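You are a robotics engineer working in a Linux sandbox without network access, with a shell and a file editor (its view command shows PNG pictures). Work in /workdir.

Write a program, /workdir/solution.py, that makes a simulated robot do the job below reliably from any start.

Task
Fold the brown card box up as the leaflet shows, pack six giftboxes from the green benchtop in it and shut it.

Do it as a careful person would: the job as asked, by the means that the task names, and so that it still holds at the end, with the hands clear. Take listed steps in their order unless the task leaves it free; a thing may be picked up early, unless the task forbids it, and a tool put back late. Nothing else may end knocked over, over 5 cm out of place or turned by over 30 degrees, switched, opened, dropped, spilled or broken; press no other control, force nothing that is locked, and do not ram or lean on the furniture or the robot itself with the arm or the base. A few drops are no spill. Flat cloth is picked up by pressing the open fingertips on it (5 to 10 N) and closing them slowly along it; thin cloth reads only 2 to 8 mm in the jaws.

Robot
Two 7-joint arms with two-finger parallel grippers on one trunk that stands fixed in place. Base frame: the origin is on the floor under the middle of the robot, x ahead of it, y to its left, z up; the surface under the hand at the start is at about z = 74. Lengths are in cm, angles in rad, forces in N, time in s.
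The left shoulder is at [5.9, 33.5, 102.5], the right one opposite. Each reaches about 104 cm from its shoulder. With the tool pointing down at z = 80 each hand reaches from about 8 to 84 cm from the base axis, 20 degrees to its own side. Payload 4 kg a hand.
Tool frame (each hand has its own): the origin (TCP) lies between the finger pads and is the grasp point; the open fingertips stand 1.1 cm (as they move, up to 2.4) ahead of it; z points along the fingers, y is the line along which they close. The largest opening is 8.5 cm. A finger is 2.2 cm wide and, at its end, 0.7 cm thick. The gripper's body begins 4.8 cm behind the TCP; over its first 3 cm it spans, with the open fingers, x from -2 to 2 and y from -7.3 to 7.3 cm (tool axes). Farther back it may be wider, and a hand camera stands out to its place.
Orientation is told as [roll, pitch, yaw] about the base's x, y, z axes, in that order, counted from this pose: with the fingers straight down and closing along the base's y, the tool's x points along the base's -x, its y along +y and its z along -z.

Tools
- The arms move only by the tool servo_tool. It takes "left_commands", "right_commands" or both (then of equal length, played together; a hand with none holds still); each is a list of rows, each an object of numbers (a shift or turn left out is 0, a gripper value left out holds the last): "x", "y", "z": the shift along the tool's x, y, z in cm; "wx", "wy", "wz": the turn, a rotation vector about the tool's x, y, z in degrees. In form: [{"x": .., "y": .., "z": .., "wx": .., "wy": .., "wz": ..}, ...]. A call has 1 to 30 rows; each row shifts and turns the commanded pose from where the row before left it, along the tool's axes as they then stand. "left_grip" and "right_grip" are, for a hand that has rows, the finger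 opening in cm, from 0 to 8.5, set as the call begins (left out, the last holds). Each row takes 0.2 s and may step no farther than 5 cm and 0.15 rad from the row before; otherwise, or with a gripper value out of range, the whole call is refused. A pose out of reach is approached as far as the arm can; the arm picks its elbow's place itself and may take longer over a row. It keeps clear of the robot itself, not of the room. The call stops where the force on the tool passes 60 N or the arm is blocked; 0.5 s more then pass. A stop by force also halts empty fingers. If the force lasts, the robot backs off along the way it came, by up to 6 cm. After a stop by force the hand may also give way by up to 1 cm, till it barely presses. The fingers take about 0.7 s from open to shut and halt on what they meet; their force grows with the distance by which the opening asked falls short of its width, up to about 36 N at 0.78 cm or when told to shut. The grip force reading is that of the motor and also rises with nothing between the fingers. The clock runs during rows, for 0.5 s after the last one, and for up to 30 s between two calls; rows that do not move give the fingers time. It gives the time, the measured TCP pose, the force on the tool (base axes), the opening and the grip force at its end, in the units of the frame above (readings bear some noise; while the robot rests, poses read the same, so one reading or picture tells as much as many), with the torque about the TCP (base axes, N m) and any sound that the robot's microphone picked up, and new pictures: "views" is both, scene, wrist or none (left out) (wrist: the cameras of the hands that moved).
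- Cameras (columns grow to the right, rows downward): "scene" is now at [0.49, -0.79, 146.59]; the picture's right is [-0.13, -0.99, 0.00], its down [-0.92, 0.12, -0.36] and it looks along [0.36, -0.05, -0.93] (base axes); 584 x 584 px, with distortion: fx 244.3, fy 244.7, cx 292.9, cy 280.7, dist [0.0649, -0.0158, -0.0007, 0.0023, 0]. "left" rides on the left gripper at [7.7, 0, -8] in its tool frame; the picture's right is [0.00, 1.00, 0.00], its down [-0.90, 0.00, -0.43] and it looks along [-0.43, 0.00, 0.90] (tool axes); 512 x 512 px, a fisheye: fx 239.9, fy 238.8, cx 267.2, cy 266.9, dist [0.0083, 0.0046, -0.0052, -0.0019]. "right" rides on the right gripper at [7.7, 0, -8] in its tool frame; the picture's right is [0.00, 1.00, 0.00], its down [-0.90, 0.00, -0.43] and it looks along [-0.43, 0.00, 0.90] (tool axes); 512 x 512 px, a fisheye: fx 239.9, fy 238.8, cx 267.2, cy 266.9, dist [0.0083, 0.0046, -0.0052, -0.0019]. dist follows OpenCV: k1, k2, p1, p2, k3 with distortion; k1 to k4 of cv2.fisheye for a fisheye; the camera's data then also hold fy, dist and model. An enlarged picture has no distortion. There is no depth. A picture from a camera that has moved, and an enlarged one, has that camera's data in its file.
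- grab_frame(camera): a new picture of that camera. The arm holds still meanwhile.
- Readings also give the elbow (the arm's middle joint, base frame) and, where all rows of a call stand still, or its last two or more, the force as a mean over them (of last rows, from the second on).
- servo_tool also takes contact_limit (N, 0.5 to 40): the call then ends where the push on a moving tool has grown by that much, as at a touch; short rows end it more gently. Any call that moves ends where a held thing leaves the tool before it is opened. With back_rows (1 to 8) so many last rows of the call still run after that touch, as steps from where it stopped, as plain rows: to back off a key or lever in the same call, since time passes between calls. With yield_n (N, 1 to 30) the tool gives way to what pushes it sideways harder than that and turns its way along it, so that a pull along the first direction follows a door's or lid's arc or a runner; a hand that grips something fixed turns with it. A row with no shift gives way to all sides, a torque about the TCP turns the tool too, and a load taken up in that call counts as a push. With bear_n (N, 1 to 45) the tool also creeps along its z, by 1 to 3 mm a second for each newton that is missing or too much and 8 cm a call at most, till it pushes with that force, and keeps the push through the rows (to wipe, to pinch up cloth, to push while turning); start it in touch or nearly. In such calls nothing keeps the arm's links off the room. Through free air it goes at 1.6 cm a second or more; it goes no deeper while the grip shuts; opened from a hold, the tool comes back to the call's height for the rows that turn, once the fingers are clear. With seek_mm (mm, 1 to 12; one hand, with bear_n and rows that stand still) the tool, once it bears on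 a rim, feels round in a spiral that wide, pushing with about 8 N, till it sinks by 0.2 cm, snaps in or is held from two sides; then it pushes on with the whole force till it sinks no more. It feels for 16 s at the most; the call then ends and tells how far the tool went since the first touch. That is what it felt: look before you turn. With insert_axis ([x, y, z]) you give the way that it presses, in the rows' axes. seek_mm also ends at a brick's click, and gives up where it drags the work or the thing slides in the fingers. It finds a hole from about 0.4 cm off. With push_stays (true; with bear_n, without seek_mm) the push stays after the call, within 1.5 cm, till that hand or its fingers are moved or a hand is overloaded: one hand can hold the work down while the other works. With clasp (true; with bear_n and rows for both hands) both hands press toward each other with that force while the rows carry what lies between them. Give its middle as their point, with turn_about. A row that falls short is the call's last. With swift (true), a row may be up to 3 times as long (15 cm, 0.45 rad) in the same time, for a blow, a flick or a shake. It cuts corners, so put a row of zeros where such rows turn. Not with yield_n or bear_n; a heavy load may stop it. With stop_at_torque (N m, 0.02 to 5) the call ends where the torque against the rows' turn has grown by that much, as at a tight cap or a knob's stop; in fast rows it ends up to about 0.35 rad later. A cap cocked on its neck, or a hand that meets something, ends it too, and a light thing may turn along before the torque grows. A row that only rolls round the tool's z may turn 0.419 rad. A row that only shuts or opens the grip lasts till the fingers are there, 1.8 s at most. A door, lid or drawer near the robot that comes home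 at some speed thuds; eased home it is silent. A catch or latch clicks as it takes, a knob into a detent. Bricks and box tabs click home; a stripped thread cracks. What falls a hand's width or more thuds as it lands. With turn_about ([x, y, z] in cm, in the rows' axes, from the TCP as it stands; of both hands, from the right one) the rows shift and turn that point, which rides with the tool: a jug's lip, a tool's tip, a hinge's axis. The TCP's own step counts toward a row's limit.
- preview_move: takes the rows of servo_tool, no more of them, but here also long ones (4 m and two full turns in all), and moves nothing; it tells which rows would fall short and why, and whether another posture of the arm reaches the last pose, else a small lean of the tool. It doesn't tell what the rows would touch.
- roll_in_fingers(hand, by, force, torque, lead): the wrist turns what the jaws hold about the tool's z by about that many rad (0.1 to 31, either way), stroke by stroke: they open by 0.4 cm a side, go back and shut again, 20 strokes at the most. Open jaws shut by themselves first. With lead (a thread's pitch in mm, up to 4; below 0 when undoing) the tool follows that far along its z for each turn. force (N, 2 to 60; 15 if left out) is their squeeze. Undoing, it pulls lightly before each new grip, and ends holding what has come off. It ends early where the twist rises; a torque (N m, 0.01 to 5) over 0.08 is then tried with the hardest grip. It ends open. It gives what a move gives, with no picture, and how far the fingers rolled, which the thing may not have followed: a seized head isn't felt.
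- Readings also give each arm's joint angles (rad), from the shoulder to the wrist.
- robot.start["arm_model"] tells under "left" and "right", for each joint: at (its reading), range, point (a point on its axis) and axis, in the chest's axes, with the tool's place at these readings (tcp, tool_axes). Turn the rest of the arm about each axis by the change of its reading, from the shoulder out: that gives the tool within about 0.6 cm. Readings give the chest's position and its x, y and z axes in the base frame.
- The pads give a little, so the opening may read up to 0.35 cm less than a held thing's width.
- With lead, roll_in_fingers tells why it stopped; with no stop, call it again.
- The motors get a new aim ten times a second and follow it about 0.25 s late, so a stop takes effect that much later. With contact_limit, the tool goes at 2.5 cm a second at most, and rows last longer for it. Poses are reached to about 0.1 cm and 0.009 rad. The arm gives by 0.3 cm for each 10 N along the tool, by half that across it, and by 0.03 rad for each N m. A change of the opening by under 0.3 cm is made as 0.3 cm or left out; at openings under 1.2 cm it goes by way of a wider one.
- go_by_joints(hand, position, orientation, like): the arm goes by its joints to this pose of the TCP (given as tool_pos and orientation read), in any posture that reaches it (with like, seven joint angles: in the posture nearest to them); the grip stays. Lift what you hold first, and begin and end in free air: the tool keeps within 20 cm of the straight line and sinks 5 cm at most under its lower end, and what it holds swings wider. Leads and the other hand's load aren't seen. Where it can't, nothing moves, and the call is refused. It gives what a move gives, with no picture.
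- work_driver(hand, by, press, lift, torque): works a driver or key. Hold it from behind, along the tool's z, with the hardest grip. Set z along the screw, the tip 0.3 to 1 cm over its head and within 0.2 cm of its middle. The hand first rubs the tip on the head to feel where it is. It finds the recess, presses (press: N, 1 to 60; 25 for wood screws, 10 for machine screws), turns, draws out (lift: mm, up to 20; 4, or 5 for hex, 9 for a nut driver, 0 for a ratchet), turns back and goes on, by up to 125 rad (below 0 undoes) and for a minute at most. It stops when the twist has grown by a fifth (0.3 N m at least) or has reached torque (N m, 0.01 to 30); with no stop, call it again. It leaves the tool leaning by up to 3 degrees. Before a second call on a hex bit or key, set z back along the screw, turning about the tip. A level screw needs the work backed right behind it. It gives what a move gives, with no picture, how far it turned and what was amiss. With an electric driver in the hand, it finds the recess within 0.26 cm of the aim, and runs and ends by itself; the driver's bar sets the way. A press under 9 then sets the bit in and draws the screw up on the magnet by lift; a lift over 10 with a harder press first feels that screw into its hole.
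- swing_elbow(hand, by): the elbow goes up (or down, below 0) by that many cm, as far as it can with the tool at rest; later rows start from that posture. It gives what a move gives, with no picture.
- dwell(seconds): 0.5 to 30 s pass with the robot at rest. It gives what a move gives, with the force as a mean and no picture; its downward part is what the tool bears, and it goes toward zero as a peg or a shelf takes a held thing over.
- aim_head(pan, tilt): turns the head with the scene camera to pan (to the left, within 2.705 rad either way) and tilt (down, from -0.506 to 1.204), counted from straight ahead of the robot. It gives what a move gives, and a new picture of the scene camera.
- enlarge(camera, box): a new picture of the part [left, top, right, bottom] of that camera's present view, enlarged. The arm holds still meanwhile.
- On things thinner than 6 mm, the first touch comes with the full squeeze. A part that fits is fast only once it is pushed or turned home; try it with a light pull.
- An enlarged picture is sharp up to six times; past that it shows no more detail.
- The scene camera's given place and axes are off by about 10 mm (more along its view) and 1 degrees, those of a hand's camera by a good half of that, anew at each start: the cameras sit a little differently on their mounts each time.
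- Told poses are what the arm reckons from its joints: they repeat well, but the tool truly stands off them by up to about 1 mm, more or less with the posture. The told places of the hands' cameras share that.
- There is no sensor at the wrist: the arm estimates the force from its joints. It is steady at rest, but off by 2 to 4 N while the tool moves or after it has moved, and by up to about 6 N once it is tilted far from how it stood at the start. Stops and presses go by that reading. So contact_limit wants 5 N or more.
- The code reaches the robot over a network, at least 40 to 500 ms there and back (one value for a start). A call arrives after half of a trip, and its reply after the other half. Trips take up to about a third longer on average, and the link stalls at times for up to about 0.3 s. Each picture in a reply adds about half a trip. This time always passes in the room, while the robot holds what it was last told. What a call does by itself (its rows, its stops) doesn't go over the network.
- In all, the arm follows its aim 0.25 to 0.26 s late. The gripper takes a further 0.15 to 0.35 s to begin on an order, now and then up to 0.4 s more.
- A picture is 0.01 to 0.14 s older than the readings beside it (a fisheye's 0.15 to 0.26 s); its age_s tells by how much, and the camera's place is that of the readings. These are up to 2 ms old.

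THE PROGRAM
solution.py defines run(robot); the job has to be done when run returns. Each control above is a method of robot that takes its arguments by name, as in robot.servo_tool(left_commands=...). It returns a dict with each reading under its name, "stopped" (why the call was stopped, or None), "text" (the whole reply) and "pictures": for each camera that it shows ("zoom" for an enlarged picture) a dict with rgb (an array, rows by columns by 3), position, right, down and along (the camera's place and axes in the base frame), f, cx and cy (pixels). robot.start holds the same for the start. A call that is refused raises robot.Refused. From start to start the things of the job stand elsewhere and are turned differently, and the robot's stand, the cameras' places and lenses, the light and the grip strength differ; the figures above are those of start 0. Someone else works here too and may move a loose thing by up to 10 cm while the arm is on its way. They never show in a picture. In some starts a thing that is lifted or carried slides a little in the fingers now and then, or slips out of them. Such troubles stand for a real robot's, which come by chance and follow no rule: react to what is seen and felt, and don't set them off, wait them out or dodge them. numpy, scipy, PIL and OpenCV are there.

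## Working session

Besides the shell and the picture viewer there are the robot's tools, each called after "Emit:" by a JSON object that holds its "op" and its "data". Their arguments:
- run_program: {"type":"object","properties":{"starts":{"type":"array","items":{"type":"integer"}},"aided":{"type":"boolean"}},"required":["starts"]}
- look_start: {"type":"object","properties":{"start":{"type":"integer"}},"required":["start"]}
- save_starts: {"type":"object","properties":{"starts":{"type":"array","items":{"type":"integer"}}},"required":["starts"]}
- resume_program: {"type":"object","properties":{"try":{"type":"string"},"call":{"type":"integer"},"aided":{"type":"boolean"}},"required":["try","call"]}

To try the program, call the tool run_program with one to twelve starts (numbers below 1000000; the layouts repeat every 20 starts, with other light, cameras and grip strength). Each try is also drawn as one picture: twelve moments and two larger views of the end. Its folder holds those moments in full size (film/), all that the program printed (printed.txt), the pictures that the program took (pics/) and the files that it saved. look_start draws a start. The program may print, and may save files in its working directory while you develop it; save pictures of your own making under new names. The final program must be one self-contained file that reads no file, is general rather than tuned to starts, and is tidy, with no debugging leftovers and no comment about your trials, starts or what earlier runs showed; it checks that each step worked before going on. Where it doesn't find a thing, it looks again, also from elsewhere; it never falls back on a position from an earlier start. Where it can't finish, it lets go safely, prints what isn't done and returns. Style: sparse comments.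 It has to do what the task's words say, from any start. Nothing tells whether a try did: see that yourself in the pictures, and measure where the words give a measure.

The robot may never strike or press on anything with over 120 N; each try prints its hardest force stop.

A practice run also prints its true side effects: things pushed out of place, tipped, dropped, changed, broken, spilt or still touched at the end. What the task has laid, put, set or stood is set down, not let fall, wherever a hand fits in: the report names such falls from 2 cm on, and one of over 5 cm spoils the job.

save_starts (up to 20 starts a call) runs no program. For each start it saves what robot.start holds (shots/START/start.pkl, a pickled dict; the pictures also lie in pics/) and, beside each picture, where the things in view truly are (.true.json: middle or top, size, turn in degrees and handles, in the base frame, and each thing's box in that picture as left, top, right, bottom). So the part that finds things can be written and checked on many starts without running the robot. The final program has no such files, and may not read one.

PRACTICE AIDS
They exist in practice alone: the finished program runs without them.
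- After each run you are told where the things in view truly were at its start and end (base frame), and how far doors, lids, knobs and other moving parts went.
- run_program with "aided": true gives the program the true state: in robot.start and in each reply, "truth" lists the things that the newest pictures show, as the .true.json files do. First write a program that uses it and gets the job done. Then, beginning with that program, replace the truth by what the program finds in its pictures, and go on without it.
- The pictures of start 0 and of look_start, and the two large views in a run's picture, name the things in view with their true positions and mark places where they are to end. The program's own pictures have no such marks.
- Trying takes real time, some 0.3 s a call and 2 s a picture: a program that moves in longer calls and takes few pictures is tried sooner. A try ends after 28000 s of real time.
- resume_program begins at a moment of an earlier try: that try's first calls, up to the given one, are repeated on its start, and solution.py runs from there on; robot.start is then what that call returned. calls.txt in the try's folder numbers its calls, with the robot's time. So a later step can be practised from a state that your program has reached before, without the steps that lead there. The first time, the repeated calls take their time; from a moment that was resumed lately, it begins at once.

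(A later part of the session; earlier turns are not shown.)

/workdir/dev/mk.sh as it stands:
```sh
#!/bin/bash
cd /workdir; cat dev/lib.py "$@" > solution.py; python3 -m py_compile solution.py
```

```bash
cd /workdir; cat src/c_job.py
```

```text
TRIES = 4
SLOTS = [(u, v) for u in (3.1, -2.4) for v in (5.9, 0, -5.9)]
FOOTPRINT = vec(*[(u, v) for u in (-2.1, 0, 2.1) for v in (-2.1, 0, 2.1)], *mirrored((-1.1, 3.4), (1.1, 3.4)))


class Job:
    def __init__(self, robot):
        self.arms = Arms(robot)
        self.eyes = Eyes(robot, self.arms)
        self.box = self.eyes.box
        self.holder = self.home = None
        self.set_frame()

    # Looking and holding

    def set_frame(self):
        self.arms.origin = vec(self.box['x'], self.box['y'], self.box['z'])
        self.arms.axes = rot(Z, self.box['yaw'])

    def local(self, points):
        return (points - self.arms.origin) @ self.arms.axes

    def place(self, gift):
        u, v, _ = self.local(vec(gift['x'], gift['y'], gift['z']))
        return u, v, gift['yaw'] - self.box['yaw']

    def clearance(self, spots, gifts):
        """Room between spots (u, v) and these giftboxes."""
        room = 9.0
        for u, v, yaw in map(self.place, gifts):
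            out = np.abs((np.asarray(spots) - (u, v)) @ rot(Z, yaw)[:2, :2]) - GIFT / 2
            room = min(room, out.max(1).min())
        return room

    def headroom(self):
        return max(10, max(s[..., 2].max() for s in box_slabs(self.box)) - self.box['z'] + 1.5)

    def park(self, hands, u, higher=0):
        z = self.headroom()

        def perch(h, u, fwd):
            return {h: [(vec(u, 15 * h, z + 2 + higher), aim(fwd, 12 * h))]}

        options = [(u - nearer, fwd) for nearer in (0, 4, 8) for fwd in (0, 10)]
        best = {h: self.arms.rank([(h, *option) for option in options], perch)[0] for h in hands}
        self.arms.play({h: [self.arms.lifted(h, z)] + 3 * perch(*best[h])[h] for h in hands})
        self.arms.resync(hands)

    def look(self, u, free=(), sprung=()):
        self.holder = None
        for h in BOTH:
            with suppress(Blocked):
                self.arms.untwist(h)
        for higher in (0, 10, 20):
            with suppress(Blocked):
                self.park(BOTH, u, higher)
            shots = self.eyes.grab()
            if self.eyes.track(free, higher > 0, sprung):
                self.set_frame()
                return self.eyes.find_gifts(shots)
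        raise GiveUp('the box is not to be seen')

    def glance(self):
        """Make sure, from where the hands are, that the box is still in its place."""
        before = dict(self.box)
        self.eyes.grab()
        found = self.eyes.track()
        self.set_frame()
        if not found or apart(self.box, before, 0.2) > 1.5:
            raise Blocked('the box has moved')

    def hold(self, h, u, v, fwd=0, newtons=34):
        R, z = aim(fwd, 20 * h), self.headroom()
        self.arms.move(h, [self.arms.lifted(h, z), ((u, v, z), R)], grip=0)
        self.holder = h
        self.arms.press(h, (u, v, CARD), R, newtons)
        self.glance()

    def retreat(self):
        """Let go of the card and draw back, the hand that holds the box down last."""
        arms = self.arms
        for h in sorted(BOTH, key=lambda h: h == self.holder):
            tip, R = arms.pose(h)
            if tip[2] < self.headroom():
                grip = min(arms.width(h) + 1.5, 8.5) if arms.width(h) > arms.grip[h] + 0.1 else None
                with suppress(Blocked):
                    arms.move(h, [(tip, R)] * 4 + [(tip - 7 * R[:, 2], R)], grip=grip, step=1.5)

    def view(self, u, v, z, fwd, side, yaw):
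        with suppress(Blocked):
            self.arms.play({h: [((u, v * h, z), aim(fwd, side * h, yaw * h))] * 3 for h in BOTH}, grip=0)
        return self.eyes.grab()

    def survey(self):
        """Measure the blank, the bench's height, and how the cameras sit on the hands."""
        arms, eyes = self.arms, self.eyes
        if self.home is None and not eyes.track(wide=True):
            self.view(0, 18, 30, 0, 0, 0)
            if not eyes.track(wide=True):
                raise Blocked('no blank in view')
        self.set_frame()
        self.home = arms.origin
        views = [self.view(10, 14, 13, 12, 25, 10), self.view(2, 13, 13, 0, 5, 70), self.view(8, 14, 16, 0, 12, 0)]
        if not (eyes.track() and eyes.calibrate(sum(views, []), z=1)):
            raise Blocked('the views disagree')
        self.set_frame()
        heights = []
        for h in BOTH:
            R = aim(0, 15 * h)
            arms.move(h, [((1, 6 * h, 10), R)])
            heights.append(arms.press(h, (1, 6 * h, CARD), R, 12))
            self.park([h], 8)
        self.box['z'] += np.mean(heights) - 0.2
        eyes.calibrate(sum(views, []))
        self.set_frame()
        self.home = arms.origin
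        for shots in views:
            eyes.find_gifts(shots)

    # Sides and wings

    def panel_paths(self, h, u, hinge, length, fwd):
        """Fingertip poses that lift a flat panel by its edge, and that bend it over."""
        root, out = vec(u, hinge * h, 0), Y * h
        lift = Z * 1.1 * abs(cs(fwd)[1])

        def flat(gap, z, lean=0):
            return root + out * (length + gap) + Z * z + lift, aim(fwd, lean * h)

        def under(a, r, lean, push=0.0, dz=0.0):
            (c, s), R = cs(a), aim(fwd, lean * h)
            v, z = r * c + HALF * s - 0.06 * push * c, HALF + r * s - HALF * c - 0.03 * push * s + dz
            return root + out * v + Z * z + lift + R[:, 1] * 0.6 * h, R

        def over(a):
            (c, s), R = cs(a), aim(fwd, ramp(a, [90, 150], [30, 10]) * h)
            normal, spot = out * s - Z * c, root + Z * HALF + (length - 0.6) * (out * c + Z * s)
            return spot + normal * (HALF + stand_off(normal, R) - 0.3), R

        return flat, under, over

    def raise_panel(self, h, name, places, hinge, length, top):
        def paths(u, fwd):
            flat, under, over = self.panel_paths(h, u, hinge, length, fwd)
            return {h: [flat(2.3, 0), flat(1.5, 0, 20), under(45, length, 30), over(top)],
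                    -h: [((u, -3.5 * h, 0), aim(fwd, -20 * h))]}

        def room(u):
            spots = [(u + du, (hinge + length + dv) * h) for du in (-1.2, 0, 1.2) for dv in (0, 1.2, 2.4, 3.6)]
            return min(self.clearance(spots, self.eyes.gifts), 0.5)

        arms, places = self.arms, sorted(places, key=room, reverse=True)
        u, fwd = arms.choose([(u, fwd) for fwd in (0, -10, 10) for u in places], paths)
        flat, under, over = self.panel_paths(h, u, hinge, length, fwd)
        self.hold(-h, u, -3.5 * h, fwd, 42)
        if self.box[name] < 15:
            # Coming down over the card and sliding out moves any giftbox that lies too close.
            arms.move(h, [flat(-1.2, self.headroom()), flat(-1.2, 2.5)], grip=0)
            arms.move(h, [flat(-1.2, 0.75), flat(2.3, 0.75), flat(1.2, 0.75)], step=0.8)
            arms.move(h, [flat(1.05, -0.15), flat(-0.8, -0.15)], step=0.4)
            arms.move(h, [under(a, length - 0.1, ramp(a, [8, 30], [0, 20]), 21, ramp(a, [0, 20, 60], [-0.1, -0.15, -0.3]))
                          for a in np.linspace(2, 60, 29)])
            arms.move(h, [under(42, length + 0.1, 20), flat(1.55, 1.6, 20), flat(1.35, 0.38, 20)], step=0.7)
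        else:
            arms.move(h, [flat(1.55, self.headroom(), 20), flat(1.55, 2.5, 20), flat(1.35, 0.38, 20)], grip=0, step=2)
        arms.move(h, [flat(0.25, 0.38, 20)] + [
            under(a, length - 0.6, ramp(a, [20, 45], [20, 30]), dz=ramp(a, [20, 60], [-0.45, -0.3]))
            for a in range(24, 61, 4)], step=0.4)
        # A crease springs back a long way, and less after it has been held.
        arms.move(h, [over(a) for a in np.linspace(70, top, 18)])
        arms.wait(8)
        tip, R = over(75)
        arms.move(h, [over(a) for a in np.linspace(top, 75, 12)] + [(tip + 1.5 * h * Y, R)])
        self.box[name] = 90

    def raise_side(self, h):
        self.raise_panel(h, NAME[h] + ' side', (0, 1.5, -1.5, 3, -3, 4.5, -4.5), BASE_V, 3.9, 153)
        self.box.update({NAME[h] + ' front ear': -18, NAME[h] + ' back ear': -18})

    def raise_wing(self, h):
        self.raise_panel(h, NAME[h] + ' lid wing', (17.5, 19, 16, 20.5), WING_V, 3.0, 155)

    # Ears

    def fold_ear(self, h, end, top=160):
        def sweep(a, inward, z=0.65):
            c, s = cs(a)
            along, normal = vec(end * c, -h * s, 0), vec(end * s, h * c, 0)
            tip = vec(end * EAR_U, 10.2 * h, z) + 3.2 * along + (HALF + 1.1 * abs(s) + 1.3 * abs(c)) * normal
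            return tip, aim(0, -h * max(inward, ramp(a, [90, 140], [0, 8])))

        arms = self.arms
        inward, = arms.choose([(0,), (8,), (14,)], lambda lean: {h: [sweep(a, lean) for a in (-24, 30, 90)]})
        entry, R = vec(5.5 * end, (12.5 + 3.5 * cs(inward)[1]) * h, 0.65), sweep(-24, inward)[1]
        arms.move(h, [arms.lifted(h, 6.5), (entry + 6 * Z, R), (entry + 2 * Z, R)], grip=0, step=2.5)
        arms.move(h, [(entry, R)] + [sweep(a, inward) for a in np.linspace(-24, top, 22)], step=0.8)
        arms.wait(5)
        arms.move(h, [sweep(a, inward) for a in np.linspace(top, 65, 12)[1:]] + [sweep(65, inward, 6.5)], step=1.5)

    def fold_ears(self, h):
        self.hold(-h, 0, -3.5 * h)
        for end, name in ((1, ' back ear'), (-1, ' front ear')):
            if self.box[NAME[h] + name] < 80:
                self.fold_ear(h, end)
                self.box[NAME[h] + name] = 90

    # Tilting the box by its sides, so that the bench bends a crease

    def tilt_poses(self, end, angles, lean, shifts, place=0.0, back=0.0):
        pivot, R = vec(end * BASE_U, 0, HALF), aim(end * lean)
        grasp = vec(place, 0, 1.3 if lean < 42 else 1.9) - back * R[:, 2] - pivot
        return {h: [(pivot + rot(Y, end * a) @ grasp + vec(shift, h * BASE_V, -ramp(a, [0, 15], [0, 0.2])),
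                     rot(Y, end * a) @ R) for a, shift in zip(angles, np.broadcast_to(shifts, len(angles)))]
                for h in BOTH}

    def take_sides(self, end, angle, lean, place=0.0):
        above, near, on = (self.tilt_poses(end, [angle], lean, 0, place, back) for back in (8, 0.3, 0))
        self.arms.play({h: above[h] * 3 for h in BOTH}, grip=3.6)
        self.glance()
        self.arms.play(near, step=1, contact_limit=15)
        self.arms.play({h: on[h] * 4 for h in BOTH}, grip=0)
        if not all(0.12 < self.arms.width(h) < 0.7 for h in BOTH):
            raise Blocked('missed the sides')

    def swing(self, paths):
        """Carry the box along both hands' paths; if that is stopped, take it back the way it came."""
        try:
            self.arms.play(paths, carrying=True)
        except Blocked:
            reached = np.argmin([np.linalg.norm(tip - self.arms.pose(1)[0]) for tip, _ in paths[1]])
            self.arms.play({h: path[reached::-1] for h, path in paths.items()})
            raise

    def leave_sides(self, end, angle, lean, shift, place=0.0):
        above, near = (self.tilt_poses(end, [angle], lean, shift, place, back) for back in (8, 0.3))
        self.arms.play({h: near[h] * 3 for h in BOTH}, grip=3)
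        self.arms.play(above, step=2)
        self.box['x'], self.box['y'] = (self.arms.origin + self.arms.axes[:, 0] * shift)[:2]
        self.set_frame()

    def lift_front(self, top=72):
        def paths(lean, shift, count=5):
            angles = np.linspace(0, top, count)
            return self.tilt_poses(-1, angles, lean, shift * (angles / top) ** 1.5)

        lean, shift = self.arms.choose([(a, s) for a in (30, 20, 40, 10, 50) for s in (8, 4, 12, 0)], paths)
        self.take_sides(-1, 0, lean)
        self.swing(paths(lean, shift, 20))
        self.arms.wait(8)
        self.arms.play({h: path[::-1] for h, path in paths(lean, shift, 20).items()})
        self.leave_sides(-1, 0, lean, 0)
        self.box.update({'front wall': 36, 'left side': 89, 'right side': 89})

    # The double front wall

    def front_paths(self, h, limit, side):
        """Poses that crease the wall top and that roll the inner wall in; the wrist stays behind u = limit."""
        def turn(u, lean):
            lean = min(lean, np.degrees(np.arcsin(np.clip((u - limit) / 33.4, 0, 1))))
            return aim(lean, side * h, 90 * h), lean

        def shut(u, z):
            R, lean = turn(u, 25)
            return vec(u - ramp(u, [-14, -9], [0.04, 0]) * (25 - lean), 0, z), R

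        def bend(a):
            # Sliding toward the crease keeps the front wall from tipping in onto the ears.
            c, s = cs(a)
            along, normal = vec(s, 0, c), vec(-c, 0, s)
            spot = vec(-7.3, 0, RIM) + ramp(a, [20, 85], [3.6, 2.7]) * along
            R, _ = turn(spot[0] - 1, 25)
            return spot + normal * (HALF + stand_off(normal, R) - ramp(a, [0, 60], [-0.3, 0.35])), R

        def pad(u, z, lean, opening=4.2):
            """The far pad's tip at (u, z); with the opening below 0, the near pad's."""
            R, lean = turn(u - opening / 2, lean)
            return vec(u, 0, z) - opening / 2 * vec(cs(lean)[0], 0, cs(lean)[1]), R

        return shut, bend, pad

    def lock_front(self):
        def paths(h, limit, side):
            shut, bend, pad = self.front_paths(h, limit, side)
            return {h: [shut(-16.5, 2.6), shut(-16.5, 9), shut(-8.3, 6.9), pad(-10, 9, 30), pad(-5, 5, 30)],
                    -h: [((4, -3 * h, 0), aim(-15, -20 * h))]}

        arms = self.arms
        h, limit, side = arms.choose(
            [(h, limit, side) for limit in (-31, -27, -24, -21) for side in (0, -8, 8) for h in BOTH], paths)
        shut, bend, pad = self.front_paths(h, limit, side)
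        self.hold(-h, 4, -3 * h, -15, 36)
        arms.move(h, [((-8, 10 * h, 13), shut(-16.5, 9)[1]), shut(-12, 12)], grip=0)
        if self.box['front wall'] < 68:
            arms.heard = ''

        if self.box['inner wall'] < 30:
            arms.move(h, [shut(-16.5, 10), shut(-16.5, 2.6)])
            arms.move(h, [shut(*spot) for spot in ((-14.3, 2.8), (-12.8, 4), (-11.2, 5.2), (-9.9, 6.1))], step=0.5)
            arms.move(h, [bend(a) for a in range(0, 91, 3)], step=0.5)
            arms.wait(8)
            arms.move(h, [bend(a) for a in np.linspace(90, 40, 9)[1:]] + [shut(-7.5, 8.5), shut(-10.5, 9.5)], step=0.8)
            arms.move(h, [pad(-10.3, 9.5, 30), pad(-10, 6.6, 30)], grip=4.2, step=1.5)
            arms.move(h, [pad(u, z, 30) for u, z in ((-7.5, 6.6), (-5.2, 5.8), (-4.2, 5.05), (-3.85, 4.3))], step=0.4)
            arms.move(h, [pad(-3.75, 3.2, 25)], step=0.3)
        else:
            # An inner wall that has sprung out again is curled already; the near pad stands the front wall up.
            arms.move(h, [pad(-11, z, 30, -4.2) for z in (8, 8, 8, 3)], grip=4.2, step=1.5)
            arms.move(h, [pad(u, z, 30, -4.2) for u, z in ((-9.3, 3), (-8.2, 3.4), (-7.1, 3.55))], step=0.3)
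            arms.move(h, [pad(-7.1, 3.55, 30, -3.3)] * 2 + [pad(-7.25, 3.4, 0, -3.3)], grip=3.3, step=0.3)
        self.box.update({'front wall': 90, 'wall top': 90, 'inner wall': 90})
        if arms.width(h) > 4.6:
            raise Blocked('a finger gave way')

        # The tabs only scrape over the base if the inner wall is pinched by its very edge.
< truncated lines 317-339 >
...ll, and leaves the lid flat on the bench for its wings."""
        begin = self.box['tilt'] if self.box['tilt'] > 8 else 0

        def paths(lean, shift, place, count=6):
            angles = np.linspace(begin, top, count)
            return self.tilt_poses(1, angles, lean, shift * np.minimum((angles - begin) / 50, 1), place)

        # The further the hands end up leaning, the further they must keep from whatever stands behind the blank.
        ahead = -self.local(self.home)[0]
        options = [(lean, shift - ahead, place) for shift in (-8, -12, -16, -19) for lean in (35, 45, 25, 15)
                   for place in (1, 3) if shift + 33.4 * cs(top - lean)[1] < 20]
        lean, shift, place = self.arms.choose(options, paths)
        self.take_sides(1, begin, lean, place)
        self.swing(paths(lean, shift, place, 20))
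        self.arms.wait(8)
        self.arms.play(self.tilt_poses(1, np.linspace(top, stay, 12), lean, shift, place))
        self.leave_sides(1, stay, lean, shift, place)
        self.box.update({'tilt': 43, 'back wall': 43})

    def lower_tray(self):
        arms, angle, home = self.arms, self.box['tilt'], self.local(self.home)[0]

        def later(shift, h):
            return {k: [(tip + X * shift, R) for tip, R in path] for k, path in self.shut_reach(h).items()}

        shift, _ = arms.rank([(home + s, h) for s in (0, -2, -4, -5.5, -7) for h in BOTH], later)[0]

        def paths(lean, place, count=4):
            shares = np.linspace(0, 1, count)
            return self.tilt_poses(1, angle * (1 - shares), lean, shift * np.minimum(1.2 * shares, 1), place)

        lean, place = arms.choose([(lean, place) for lean in (25, 35, 15, 5) for place in (1, 3)], paths)
        self.take_sides(1, angle, lean, place)
        self.swing(paths(lean, place, 16))
        self.leave_sides(1, 0, lean, shift, place)
        self.box['tilt'] = 0

    def flap_crease(self, back, lid=0.0):
        return vec(BASE_U, 0, HALF) + sum(n * vec(cs(a)[0], 0, cs(a)[1]) for n, a in ((WALL, back), (LID, back + lid)))

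    def fold_flap(self, bend=100):
        """Pinching the sloping flap with an upright hand bends it; a twist bends it further."""
        arms, crease = self.arms, self.flap_crease(self.box['back wall'], self.box['lid'])
        twist = bend + self.box['back wall'] + self.box['lid'] - 90

        def on(h, side, lean, gap):
            R = rot(Y, -lean) @ aim(0, side * h, 90 * h)
            return crease + rot(Y, -lean) @ Z * (gap + 1.1 * cs(side)[1]), R

        h, side = arms.choose([(h, side) for side in (0, 10, 18) for h in BOTH],
                              lambda h, side: {h: [on(h, side, 0, 5), on(h, side, twist, 0)]})
        arms.move(-h, [((8, -22 * h, 17), aim(0, -15 * h))])
        tip, R = on(h, side, 0, 5)
        arms.move(h, [(tip + vec(-5, 8 * h, 2), R)] + [(tip, R)] * 3, grip=6, step=2)
        self.glance()
        arms.move(h, [on(h, side, 0, -0.1)], step=1.5)
        for opening, gap in ((3, 0.1), (1.5, 0.4), (0, 0.6)):
            arms.move(h, [on(h, side, 0, gap)] * 3, grip=opening)
        arms.move(h, [on(h, side, a, 0.6) for a in np.r_[np.linspace(0, twist, 12), np.linspace(twist, 8, 10)]])
        arms.move(h, [on(h, side, 8, 0.6)] * 3 + [on(h, side, 8, 6)], grip=3)
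        self.box['lid flap'] = 52

    # Packing

    def plan_grasp(self, gift):
        """The room that the best grasp has, its hand, the slot to go to, and what picks the hand's turn and pitch."""
        u, v, yaw = self.place(gift)
        h, others = 1 if v > 0 else -1, [g for g in self.eyes.gifts if apart(g, gift) > 2]
        slot = max(sorted(SLOTS, key=lambda s: -s[1] * h), key=lambda s: min(self.clearance(FOOTPRINT + s, others), 0))
        slabs = box_slabs(self.box) + [s for g in others for s in gift_slabs(g)]
        points = self.local(np.vstack([s.reshape(-1, 3) for s in slabs]))
        points = points[points[:, 2] > 0.6]

        def paths(turn, pitch):
            R = rot(Z, turn) @ aim(pitch)
            return {h: [((u, v, z), R) for z in (0.6, 5, 9)] + [((min(u, slot[0]), v, 5), R), ((*slot, 0.8), aim(pitch))]}

        def free(turn, pitch):
            return min(0.5, *(hand_room(vec(*tip), R, GIFT + 1.1, points) for tip, R in paths(turn, pitch)[h][:4]))

        least = ramp(gift['x'], [45, 70], [-50, -15])  # the wrist's roll ends here
        turns = sorted((t for t in yaw % 90 + vec(-180, -90, 0, 90) if least < (t + self.box['yaw']) * h < 150), key=abs)
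        rooms = {(turn, pitch): free(turn, pitch) for pitch in (0, -12, 12, -22, 22) for turn in turns}
        room = max(rooms.values())
        return room, h, slot, partial(self.arms.choose, [o for o in rooms if rooms[o] > room - 0.25], paths)

    def drag_out(self, gift):
        """Slide a giftbox away from the box, to where the hand fits round it."""
        u, v, _ = self.place(gift)
        h = 1 if v > 0 else -1
        R = aim(0, 25 * h)
        self.arms.move(h, [((u, v, self.headroom()), R)], grip=0)
        self.arms.press(h, (u, v, GIFT_HEIGHT), R, 8)
        tip, R = self.arms.pose(h, True)
        self.arms.move(h, [(tip + 4 * h * Y, R), (tip + 4 * h * Y + 4 * Z, R)], step=0.6)

    def pack_one(self, gift):
        arms, eyes = self.arms, self.eyes
        room, h, slot, pick = self.plan_grasp(gift)
        if room < 0 and not in_tray(self.box, (gift['x'], gift['y'])):
            return self.drag_out(gift)
        turn, pitch = pick()
        (u, v, yaw), held = self.place(gift), aim(pitch)
        R, depth = rot(Z, turn) @ held, 0.5 + 1.1 * abs(cs(pitch)[1])
        arms.move(h, [((u, v, self.headroom()), R)] + [((u, v, 7), R)] * 3, grip=GIFT + 1.1)
        self.glance()
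        eyes.forget(gift)
        gift = min(eyes.find_gifts(eyes.shots), key=partial(apart, gift), default=None)
        if gift is None or np.hypot(*np.subtract(self.place(gift)[:2], (u, v))) > 1.5:
            raise Blocked('the giftbox has moved')
        u, v, seen_yaw = self.place(gift)
        R, z = rot(Z, turn + (seen_yaw - yaw + 45) % 90 - 45) @ held, gift['z'] - self.box['z'] + depth
        arms.move(h, [((u, v, 4.5), R)])
        arms.move(h, [((u, v, z), R)], step=0.5, contact_limit=10)
        arms.move(h, [((u, v, z), R)] * 4, grip=GIFT - 0.3)
        if arms.width(h) < GIFT - 0.17:
            raise Blocked('missed the giftbox')
        eyes.forget(gift)
        try:
            self.carry(h, R, held, slot, depth)
        finally:
            if arms.width(h) > GIFT - 0.17:
                self.set_down(h, depth)

    def carry(self, h, R, held, slot, depth):
        """Take a giftbox round the lid's wing and just over the side, and line it up with its slot."""
        arms, z = self.arms, depth + RIM + 0.65
        u, v, _ = arms.pose(h)[0]
        arms.move(h, [((u, v, z), R)], step=1.2, carrying=True)
        arms.move(h, [((min(u, slot[0]), v, z), R)] + [((*slot, z), held)] * 3, step=2.5, carrying=True)
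        self.eyes.grab()
        self.eyes.track()
        self.set_frame()
        tip, R = arms.pose(h)
        x, y, bottom = arms.origin + arms.axes @ (tip - depth * Z)
        guess = {'x': x, 'y': y, 'z': bottom, 'yaw': np.degrees(np.arctan2(*(arms.axes @ R)[:2, 1] * (-1, 1))), 'pitch': 0.0}
        gift, filled, _ = fit_gift([s for s in self.eyes.shots if s.hand == h], self.box, guess, z=0.2, pitch=4, yaw=1)
        slid = self.local(vec(gift['x'], gift['y'], 0))[0] - tip[0] if filled > 0.4 else 0
        arms.move(h, [((slot[0] - slid, slot[1], z), held)], step=1.5, carrying=True)

    def set_down(self, h, depth):
        tip, R = self.arms.pose(h, True)
        with suppress(Blocked):
            self.arms.move(h, [((*tip[:2], depth), R)], step=0.4, carrying=True, contact_limit=8)
        tip = self.arms.pose(h)[0] + 0.1 * Z
        self.arms.move(h, [(tip, R)] * 3 + [(tip + 6 * Z, R)], grip=GIFT + 0.6, step=1.5)

    def pack(self):
        def astray(gift):
            if min(np.hypot(*np.subtract(self.place(gift)[:2], slot)) for slot in SLOTS) < 1.5:
                return False
            return not in_tray(self.box, (gift['x'], gift['y'])) or self.plan_grasp(gift)[0] > 0

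        def order(gift):
            return not in_tray(self.box, (gift['x'], gift['y'])), -self.plan_grasp(gift)[0], abs(self.place(gift)[0] - 3)

        for _ in range(2 * GIFTS + TRIES):
            for u in (-6, 16, 4):
                if len(self.eyes.gifts) < GIFTS:
                    self.eyes.find_gifts(self.view(u, 22, self.headroom() + 4, 0, 5, 70))
            gifts = list(filter(astray, self.eyes.gifts))
            if not gifts:
                break
            try:
                self.pack_one(min(gifts, key=order))
            except Blocked:
                self.retreat()
            self.look(6)
        packed = sum(in_tray(self.box, (g['x'], g['y'])) for g in self.eyes.gifts)
        if packed < GIFTS:
            raise GiveUp(f'only {packed} giftboxes are in the box')

    # Shutting

    def clamp(self, h, rise, gap=0.0):
        """The open hand with one pad behind the back wall and the other fingertip on the lid."""
        turn = rot(Y, rise + 6.5)
        return vec(BASE_U + HALF + gap, -3 * h, 3.1) + turn @ vec(-4.25, 0, 0.19), turn @ aim(0, 10 * h, 90 * h)

    def shut_reach(self, h, fwd=20):
        return {h: [(vec(23.5, h, 8.3), aim(0, 25 * h)), (vec(20, 0, 12), aim(0, 18 * h)), self.clamp(h, 20, 3)],
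                -h: [(vec(-7.8, -1.5 * h, 4), aim(fwd, -12 * h)), (vec(-11, -3 * h, 11), aim(12, -20 * h))]}

    def shut(self):
        arms = self.arms
        h, fwd = arms.choose([(h, fwd) for fwd in (20, 12, 6) for h in BOTH], self.shut_reach)
        holding, tucking, clamp = aim(fwd, -12 * h), aim(12, -20 * h), partial(self.clamp, h)
        lid, flap = self.box['lid'], min(self.box['lid flap'], 60)
        slope = min(self.box['back wall'] + lid, 140)

        def behind(a):
            back, R = min(a - lid, 90), aim(ramp(a, [60, 100], [0, -5]), 25 * h)
            c, s = cs(max(a, 90) - 90)
            return self.flap_crease(back, a - back) + 1.8 * vec(s, 0, -c) + HALF * vec(c, 0, s) + vec(1.1, h, 0), R

        def on_flap(rise, bend, gap=0.0):
            c, s = cs(rise - bend)
            spot = self.flap_crease(90, 90 - rise) + 1.7 * vec(-c, 0, s) + (HALF + gap) * vec(s, 0, c)
            return spot + tucking[:, 0] * 1.1 - 3 * h * Y

        # One hand holds the tray by its front wall while the other swings the lid over.
        arms.move(-h, [((-7.7, -12 * h, self.headroom()), holding)] + [((-7.7, -1.5 * h, 7), holding)] * 3, grip=0)
        self.glance()
        arms.move(-h, [((-7.7, -1.5 * h, 4.8), holding)])
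        arms.move(-h, [((-7.9, -1.5 * h, 3.1), holding)] * 2, step=0.2)
        self.holder = -h
        tip, R = behind(slope)
        arms.move(h, [(tip + vec(1.6, 5 * h, 10), R), (tip + vec(1.6, 0, 6), R), (tip + vec(1.6, 0, -0.3), R)], grip=0)
        arms.move(h, [behind(a) for a in np.linspace(slope, 152, 32)], step=1.2)

        # The first keeps the lid down by its flap while the other changes its hold.
        self.holder = None
        arms.move(-h, [((-7.9, -1.5 * h, 5), holding), ((-10.8, -3 * h, 6), tucking), ((-11, -3 * h, 11), tucking),
                       (on_flap(28, flap, 1.4), tucking)], step=2)
        arms.move(-h, [(on_flap(28, flap), tucking), (on_flap(19, flap + 5), tucking)], step=0.3)
        tip, R = behind(152)
        over, turn = clamp(20, 3)
        arms.move(h, [(tip + vec(1, 0, 3), R), ((8, h, 14), R), (over + 6 * Z, turn)])
        arms.move(h, [(over + 5 * Z, turn)] * 3 + [clamp(20, 1.2)], grip=8.5, step=1.5)
        arms.move(h, [clamp(20), clamp(17)], step=0.3)

        # The flap is pushed in till it clears the front wall, and led down behind it.
        give = vec(0, 0, 0)
        for rise, bend in ((17, 70), (17, 82), (17, 92), (17, 99), (17, 101), (14.5, 101), (12, 100), (10, 98)):
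            tip = on_flap(rise, bend) + give
            arms.play({-h: [(tip, tucking)] * 2, h: [clamp(rise)] * 2}, step=0.3)
            give = tip - arms.pose(-h)[0] + X * (arms.pose(h)[0] - clamp(rise)[0])
        self.box.update({'back wall': 87, 'lid': 93, 'lid flap': 87})
        tip = arms.pose(-h)[0]
        arms.move(-h, [(tip + vec(-2.5, 0, 0.5), tucking), (tip + vec(-3, 0, 3), tucking)], step=0.3)
        arms.move(h, [clamp(rise) for rise in np.linspace(9, -2, 12)] + [clamp(-2)] * 2)
        tip, R = clamp(3, 1)
        arms.move(h, [clamp(3, 0.5), (tip + 6 * Z, R)], step=1)

    # The whole job

    def steps(self):
        """Each step's aim and action, from which u it is checked, the angles to be seen, and how it may spring back."""
        yield 'find the blank', self.survey, 8, {}
        for h in BOTH:
            yield f'fold the {NAME[h]} side up', partial(self.raise_side, h), 6, {NAME[h] + ' side': (79, 100)}
        for h in BOTH:
            ears = {NAME[h] + end: (76, 125) for end in (' front ear', ' back ear')}
            yield f'fold the {NAME[h]} ears in', partial(self.fold_ears, h), 6, ears
        yield 'fold the front wall up', self.lift_front, 4, {'front wall': (24, 100)}
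        yield 'lock the inner wall', self.lock_front, 6, {'front wall': (80, 100)}, [
            {'front wall': 51, 'wall top': 57, 'inner wall': angle} for angle in (54, 9)]
        yield 'fold the back wall', self.raise_back, 16, {'tilt': (25, 62)}
        for h in BOTH:
            yield f'fold the {NAME[h]} wing in', partial(self.raise_wing, h), 16, {NAME[h] + ' lid wing': (84, 115)}
        yield 'set the tray down', self.lower_tray, 12, {'tilt': (-9, 9), 'back wall': (20, 70)}
        yield 'fold the flap in', self.fold_flap, 12, {'back wall': (20, 70), 'lid flap': (38, 85)}
        yield 'pack the giftboxes', self.pack, 10, {'back wall': (20, 70)}
        yield 'shut the lid', self.shut, 4, {'back wall + lid': (173, 190)}, [{'back wall': 55, 'lid': 50, 'lid flap': 42}]

    def ensure(self, action, u, goal, sprung=()):
        for _ in range(TRIES):
            trouble = None
            try:
                action()
            except Blocked as error:
                trouble = error
                self.retreat()
            self.look(u, [name for names in goal for name in names.split(' + ')], sprung)
            for names, (low, high) in goal.items():
                angle = sum(self.box[name] for name in names.split(' + '))
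                if not low <= angle <= high:
                    trouble = trouble or f'{names} at {angle:.0f} degrees'
            if not trouble:
                return
        raise GiveUp(trouble)


def run(robot):
    job = Job(robot)
    steps = list(job.steps())
    try:
        while steps:
            job.ensure(*steps[0][1:])
            del steps[0]
    except (Blocked, GiveUp, robot.Refused) as trouble:
        with suppress(Blocked, robot.Refused):
            job.retreat()
            job.park(BOTH, 8)
        print(f'Not done ({trouble}):', ', '.join(step[0] for step in steps))
```

```bash
cd /workdir; sed -n 312,345p src/c_job.py; cat src/dbg.py; cat src/mk.sh src/res.py dev/logs.sh
```

```text
        self.box.update({'front wall': 90, 'wall top': 90, 'inner wall': 90})
        if arms.width(h) > 4.6:
            raise Blocked('a finger gave way')

        # The tabs only scrape over the base if the inner wall is pinched by its very edge.
        R = pad(0, 0, 0)[1]
        arms.move(h, [pad(-4.2, 2.3, 0, 3.3)], grip=3.3, step=0.3)
        for pull in (0.1, 0.4, 0.7):
            arms.move(h, [pad(-4.15, 0.35, 0, 3.3)] * 3, grip=3.3, step=0.3)
            for opening in (2.6, 1.9, 1.3, 0):
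                u = -7.3 + max(opening, 0.9) / 2 - pull * (opening < 2)
                arms.move(h, [((u, 0, 0.4 + 1.1 * abs(cs(side)[1])), R)] * 4, grip=opening, step=0.3)
            if arms.width(h) < 1.15:
                break
        arms.move(h, [((-6.7, 0, 0.7), R)] * 3, grip=1.3)
        arms.move(h, [((-6.7, 0, 0.9), R)] * 3 + [((-6.8, 0, 7), R)], grip=2.5, step=1)
        for v in (0, 5 * h):
            if arms.heard.count('click') < 2:
                arms.move(h, [((-6.5, v, 6.5), R)] * 3 + [((-6.5, v, 4.8), R)], grip=0)
                arms.move(h, [((-6.5, v, 2.8), R)] * 3, step=0.15)
                arms.move(h, [((-6.5, v, 7), R)], step=0.5)
        if arms.heard.count('click') < 2:
            raise Blocked('the tabs did not click')

    # Back wall and lid flap

    def raise_back(self, top=88, stay=47):
        """Tilting the tray up bends the back wall, and leaves the lid flat on the bench for its wings."""
        begin = self.box['tilt'] if self.box['tilt'] > 8 else 0

        def paths(lean, shift, place, count=6):
            angles = np.linspace(begin, top, count)
            return self.tilt_poses(1, angles, lean, shift * np.minimum((angles - begin) / 50, 1), place)



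# ---- development hooks ----
import pickle, sys, traceback, time
def log(*a):
    with open('log.txt', 'a') as f:
        f.write(' '.join(map(str, a)) + '\n')
def fmt(a, n=2):
    return '(' + ' '.join(f'{x:.{n}f}' for x in a) + ')'
TRUE, SEEN, TGIFTS = {}, {}, {}
class Spy:
    def __init__(s, robot):
        s.__dict__.update(robot=robot, n=0, start=robot.start, Refused=robot.Refused, last=robot.start)
        read_truth(robot.start)
    def __getattr__(s, name):
        def call(**kw):
            s.n += 1
            s.last = getattr(s.robot, name)(**kw)
            read_truth(s.last)
            return s.last
        return call
def read_truth(r):
    for t in r.get('truth', []):
        if t['name'] == 'brown card box':
            a = t['tilt']; yaw = t['yaw'] + 90; k = BASE_U * (1 - cs(a)[0])
            SEEN.update(x=t['centre'][0] - k * cs(yaw)[0], y=t['centre'][1] - k * cs(yaw)[1], yaw=yaw, tilt=a)
        elif 'now' in t:
            SEEN[t['name'][15:]] = t['now']
        elif t['name'] == 'giftbox':
            TGIFTS[tuple(t['centre'])] = t
    TRUE.update(SEEN)
GROUPS = (('T', ['tilt']), ('S', ['left side', 'right side']), ('EF', ['left front ear', 'right front ear']), ('EB', ['left back ear', 'right back ear']),
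          ('F', ['front wall', 'wall top', 'inner wall']), ('B', ['back wall', 'lid', 'lid flap']), ('W', ['left lid wing', 'right lid wing']))
def show(seen):
    return ' '.join(tag + ':' + '/'.join(f'{seen[n]:.0f}' if n in seen else '?' for n in names) for tag, names in GROUPS if any(abs(seen.get(n, 0)) > 0.5 for n in names))
def caller(skip):
    f = sys._getframe(2)
    while f.f_code.co_name in skip: f = f.f_back
    return f
_grab, _track, _find, _calib = Eyes.grab, Eyes.track, Eyes.find_gifts, Eyes.calibrate
def d_grab(e):
    SEEN.clear(); TGIFTS.clear(); return _grab(e)
def d_track(e, free=(), wide=False, sprung=()):
    before = dict(e.box); t0 = time.time(); ok = _track(e, free, wide, sprung); b = e.box; who = caller(()).f_code.co_name
    pickle.dump(dict(before=before, box=dict(b), seen=dict(SEEN), true=dict(TRUE), gifts=list(TGIFTS.values()), free=free, known=e.gifts, width={h: JOB.arms.width(h) for h in BOTH}), open(f'v{e.robot.n:03d}.pkl', 'wb'))
    o = f'[{e.robot.n}] {who} sh{overlap(e.shots, b, box_slabs)[1]:.2f}'; bad = not ok
    if apart(b, before, 0.2) > 0.7 and not wide: o += f" MOVED{fmt((vec(b['x'] - before['x'], b['y'] - before['y'], 0) @ rot(Z, b['yaw']))[:2], 1)}{b['yaw'] - before['yaw']:+.0f}"
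    if 'x' in SEEN:
        d = vec(b['x'] - SEEN['x'], b['y'] - SEEN['y'], 0) @ rot(Z, b['yaw']); dy = b['yaw'] - SEEN['yaw']
        o += f' err{fmt(d[:2], 1)}{dy:+.1f}'; bad |= who != 'survey' and (np.abs(d).max() > 0.32 or abs(dy) > 1.5)
    o += ''.join(f" {n}={b[n]:.0f}" + (f"({SEEN[n]:.0f})" if n in SEEN else '') for n in free)
    bad |= any(abs(b[n] - SEEN.get(n, b[n])) > 6 for n in free)
    log(('!' if bad else ' ') + o, '|' if free else '', show(SEEN) if free else '', '' if ok else 'LOST')
    return ok
def d_find(e, shots):
    seen = _find(e, shots); bad = []
    for g in seen if TGIFTS and caller(()).f_code.co_name != 'survey' else []:
        p = min(TGIFTS, key=lambda p: np.hypot(p[0] - g['x'], p[1] - g['y'])); d = np.hypot(p[0] - g['x'], p[1] - g['y'])
        if d > 1: bad.append(f"{d:.1f}@{fmt(JOB.place(g), 0)}")
    if bad or len(e.gifts) != 6: log(f'{"!" if bad else " "}[{e.robot.n}] gifts seen {len(seen)} known {len(e.gifts)} true {len(TGIFTS)}', *bad)
    return seen
def d_calib(e, shots, **spread):
    z = e.box['z']; ok = _calib(e, shots, **spread)
    log(f" calib {'' if ok else 'FAILED '}z {z:.2f}>{e.box['z']:.2f}", fmt([overlap([s], e.box, box_slabs)[1] for s in shots]) if spread else ''); return ok
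Eyes.grab, Eyes.track, Eyes.find_gifts, Eyes.calibrate = d_grab, d_track, d_find, d_calib
_choose, _play, _retreat, _pack_one, _fit_gift = Arms.choose, Arms.play, Job.retreat, Job.pack_one, fit_gift
def d_choose(s, options, paths):
    o = _choose(s, options, paths); k = s.rank(options, paths).index(o)
    m = min(s.margin(h, *p) for h, path in paths(*o).items() for p in path)
    who = sys._getframe(1).f_code.co_name; bad = 'fall short' in s.robot.last['text']
    if o is not options[0] or m < 4 or bad: log(f'{"!" if m < 1 or k or bad else " "}  {who} {fmt(o, 1)} room {m:.1f} rank {k}', s.robot.last['text'][:130] if bad else '')
    return o
_untwist = Arms.untwist
def d_untwist(s, h):
    q = s.reply[NAME[h] + '_joint angles'][5]; _untwist(s, h)
    if q < 0: log(f'!  [{s.robot.n}] untwist {h} q6 {q} > {s.reply[NAME[h] + "_joint angles"][5]}')
Arms.untwist = d_untwist
def d_play(s, paths, grip=None, step=4.0, **kw):
    f = caller(('move', 'press', 'play', '_play')) if 0 else sys._getframe(1)
    while f.f_code.co_name in ('move', 'press', 'x_play'): f = f.f_back
    try:
        _play(s, paths, grip, step, **kw)
    finally:
        with open('moves.txt', 'a') as o:
            o.write(f'[{s.robot.n}] {f.f_code.co_name}:{f.f_lineno} ' + ' | '.join(f"{NAME[h][0]} {fmt(s.pose(h)[0])} d{fmt(s.pose(h, True)[0] - s.pose(h)[0], 1)} F{fmt(s.force(h), 0)} w{s.width(h):.2f} s{swivel(s, h):.0f} q{fmt(np.degrees(s.reply[NAME[h] + '_joint angles'])[4:], 0)}" for h in paths) + ' ' + str(s.reply.get('heard', '')) + '\n')
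        extra = [l for l in s.reply['text'].split('\n') if not l.startswith(('left_', 'right_', 'chest', 'head', 't:', 'stops so far')) and 'joints allow a turn' not in l]
        if extra and not (f.f_code.co_name == 'set_down' and 'as was asked' in extra[0]):
            log(f'{" " if "click" in extra[0] else "!"}  [{s.robot.n}] {f.f_code.co_name}:{f.f_lineno}', ' '.join(extra)[:200])
def swivel(s, h):
    p, R = s.tool(h); out = p - 31 * R[:, 2] - s.shoulder[h]; out /= np.linalg.norm(out)
    up = Z - out * out[2]; up /= np.linalg.norm(up); e = vec(*s.reply[NAME[h] + '_elbow']) - s.shoulder[h]
    return -h * np.degrees(np.arctan2(e @ np.cross(out, up), e @ up))
def d_retreat(j):
    if sys.exc_info()[1]: log('!RETREAT', [f'{f.name}:{f.lineno}' for f in traceback.extract_tb(sys.exc_info()[2]) if f.name not in ('move', 'd_play', 'play', 'check', 'ensure', 'd_pack_one')][-3:], str(sys.exc_info()[1])[:60])
    _retreat(j)
def d_pack_one(j, g):
    r = j.plan_grasp(g); log(f'{"!" if r[0] < 0.3 else " "}  gift {fmt(j.place(g), 0)} room {r[0]:.1f} slot {r[2]}'); _pack_one(j, g)
def fit_gift(shots, box, gift, others=(), **spread):
    out = _fit_gift(shots, box, gift, others, **spread)
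    if spread:
        g = out[0]; t = min(TGIFTS, key=lambda p: abs(p[2] - g['z'] - 0.8) + np.hypot(p[0] - g['x'], p[1] - g['y']), default=None)
        loc = lambda x, y, z: fmt((vec(x - gift['x'], y - gift['y'], z - gift['z']) @ rot(Z, box['yaw'])), 1)
        log(f"   held {loc(g['x'], g['y'], g['z'])} p{g['pitch']:.0f} {out[1]:.2f}/{out[2]:.2f}", f"true {loc(t[0], t[1], t[2] - 0.8)} t{TGIFTS[t].get('tilt')}" if t else '')
    return out
Arms.choose, Arms.play, Job.retreat, Job.pack_one = d_choose, d_play, d_retreat, d_pack_one
def run(robot):
    global JOB
    if RESUME: robot.start['pictures'] = {n: dict(rgb=np.full((8, 8, 3), 99), cx=0, cy=0, f=1, right=X, down=Y, along=Z) for n in ('left', 'right')}
    JOB = Job(Spy(robot)); t0 = time.time()
    try:
        steps = list(JOB.steps())
        if RESUME:
            st = pickle.loads(RESUME)
            JOB.eyes.box.update(st['box']); JOB.eyes.gifts = st['gifts']; JOB.__dict__.update(st['job']); JOB.arms.__dict__.update(st['arms'])
            TRUE.update(st['true']); JOB.arms.robot.n = st['call']; JOB.set_frame()
        for i in STEPS or range(len(steps)):
            log(f'-- step {i} at call {JOB.arms.robot.n}')
            pickle.dump(dict(box=JOB.box, gifts=JOB.eyes.gifts, job={k: v for k, v in JOB.__dict__.items() if k not in ('arms', 'eyes', 'box')}, true=TRUE, call=JOB.arms.robot.n,
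                             arms={k: getattr(JOB.arms, k) for k in ('command', 'grip', 'origin', 'axes')}), open(f'state{i}.pkl', 'wb'))
            JOB.ensure(*steps[i][1:])
        log(f'!DONE {JOB.arms.robot.n} calls {time.time() - t0:.0f}s', show(TRUE))
    except Exception:
        log('!CRASH', [f'{f.name}:{f.lineno}' for f in traceback.extract_tb(sys.exc_info()[2])][1:], repr(sys.exc_info()[1]))
        JOB.arms.robot.grab_frame(camera='scene')
STEPS = RESUME = None
def peek(tag=''):
    JOB.eyes.grab(); log('!  peek', tag, show(SEEN))
#!/bin/bash
cd /workdir/src; cat a_base.py b_eyes.py c_job.py "$@" > ../solution.py; python3 -m py_compile ../solution.py
# usage: res.py RUNDIR STEP [LAST] -> writes x_res.py (state at the start of STEP), prints the call to resume from
import sys, pickle, re
run, step = sys.argv[1], int(sys.argv[2])
last = int(sys.argv[3]) if len(sys.argv) > 3 else 13
st = pickle.load(open(f'/workdir/runs/{run}/state{step}.pkl', 'rb'))
open('/workdir/src/x_res.py', 'w').write(f'\nSTEPS = list(range({step}, {last + 1}))\nRESUME = {pickle.dumps(st)!r}\n')
print('resume at call', st['call'])
#!/bin/bash
# flagged log lines of a run batch
cd /workdir; n=${1:-$(ls -d runs/* | tail -1 | cut -c6-8)}
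for d in runs/${n}_*; do echo "== $d"; grep "^!\|MOVED" $d/log.txt | cut -c1-${2:-170} | tail -${3:-14}; done
```

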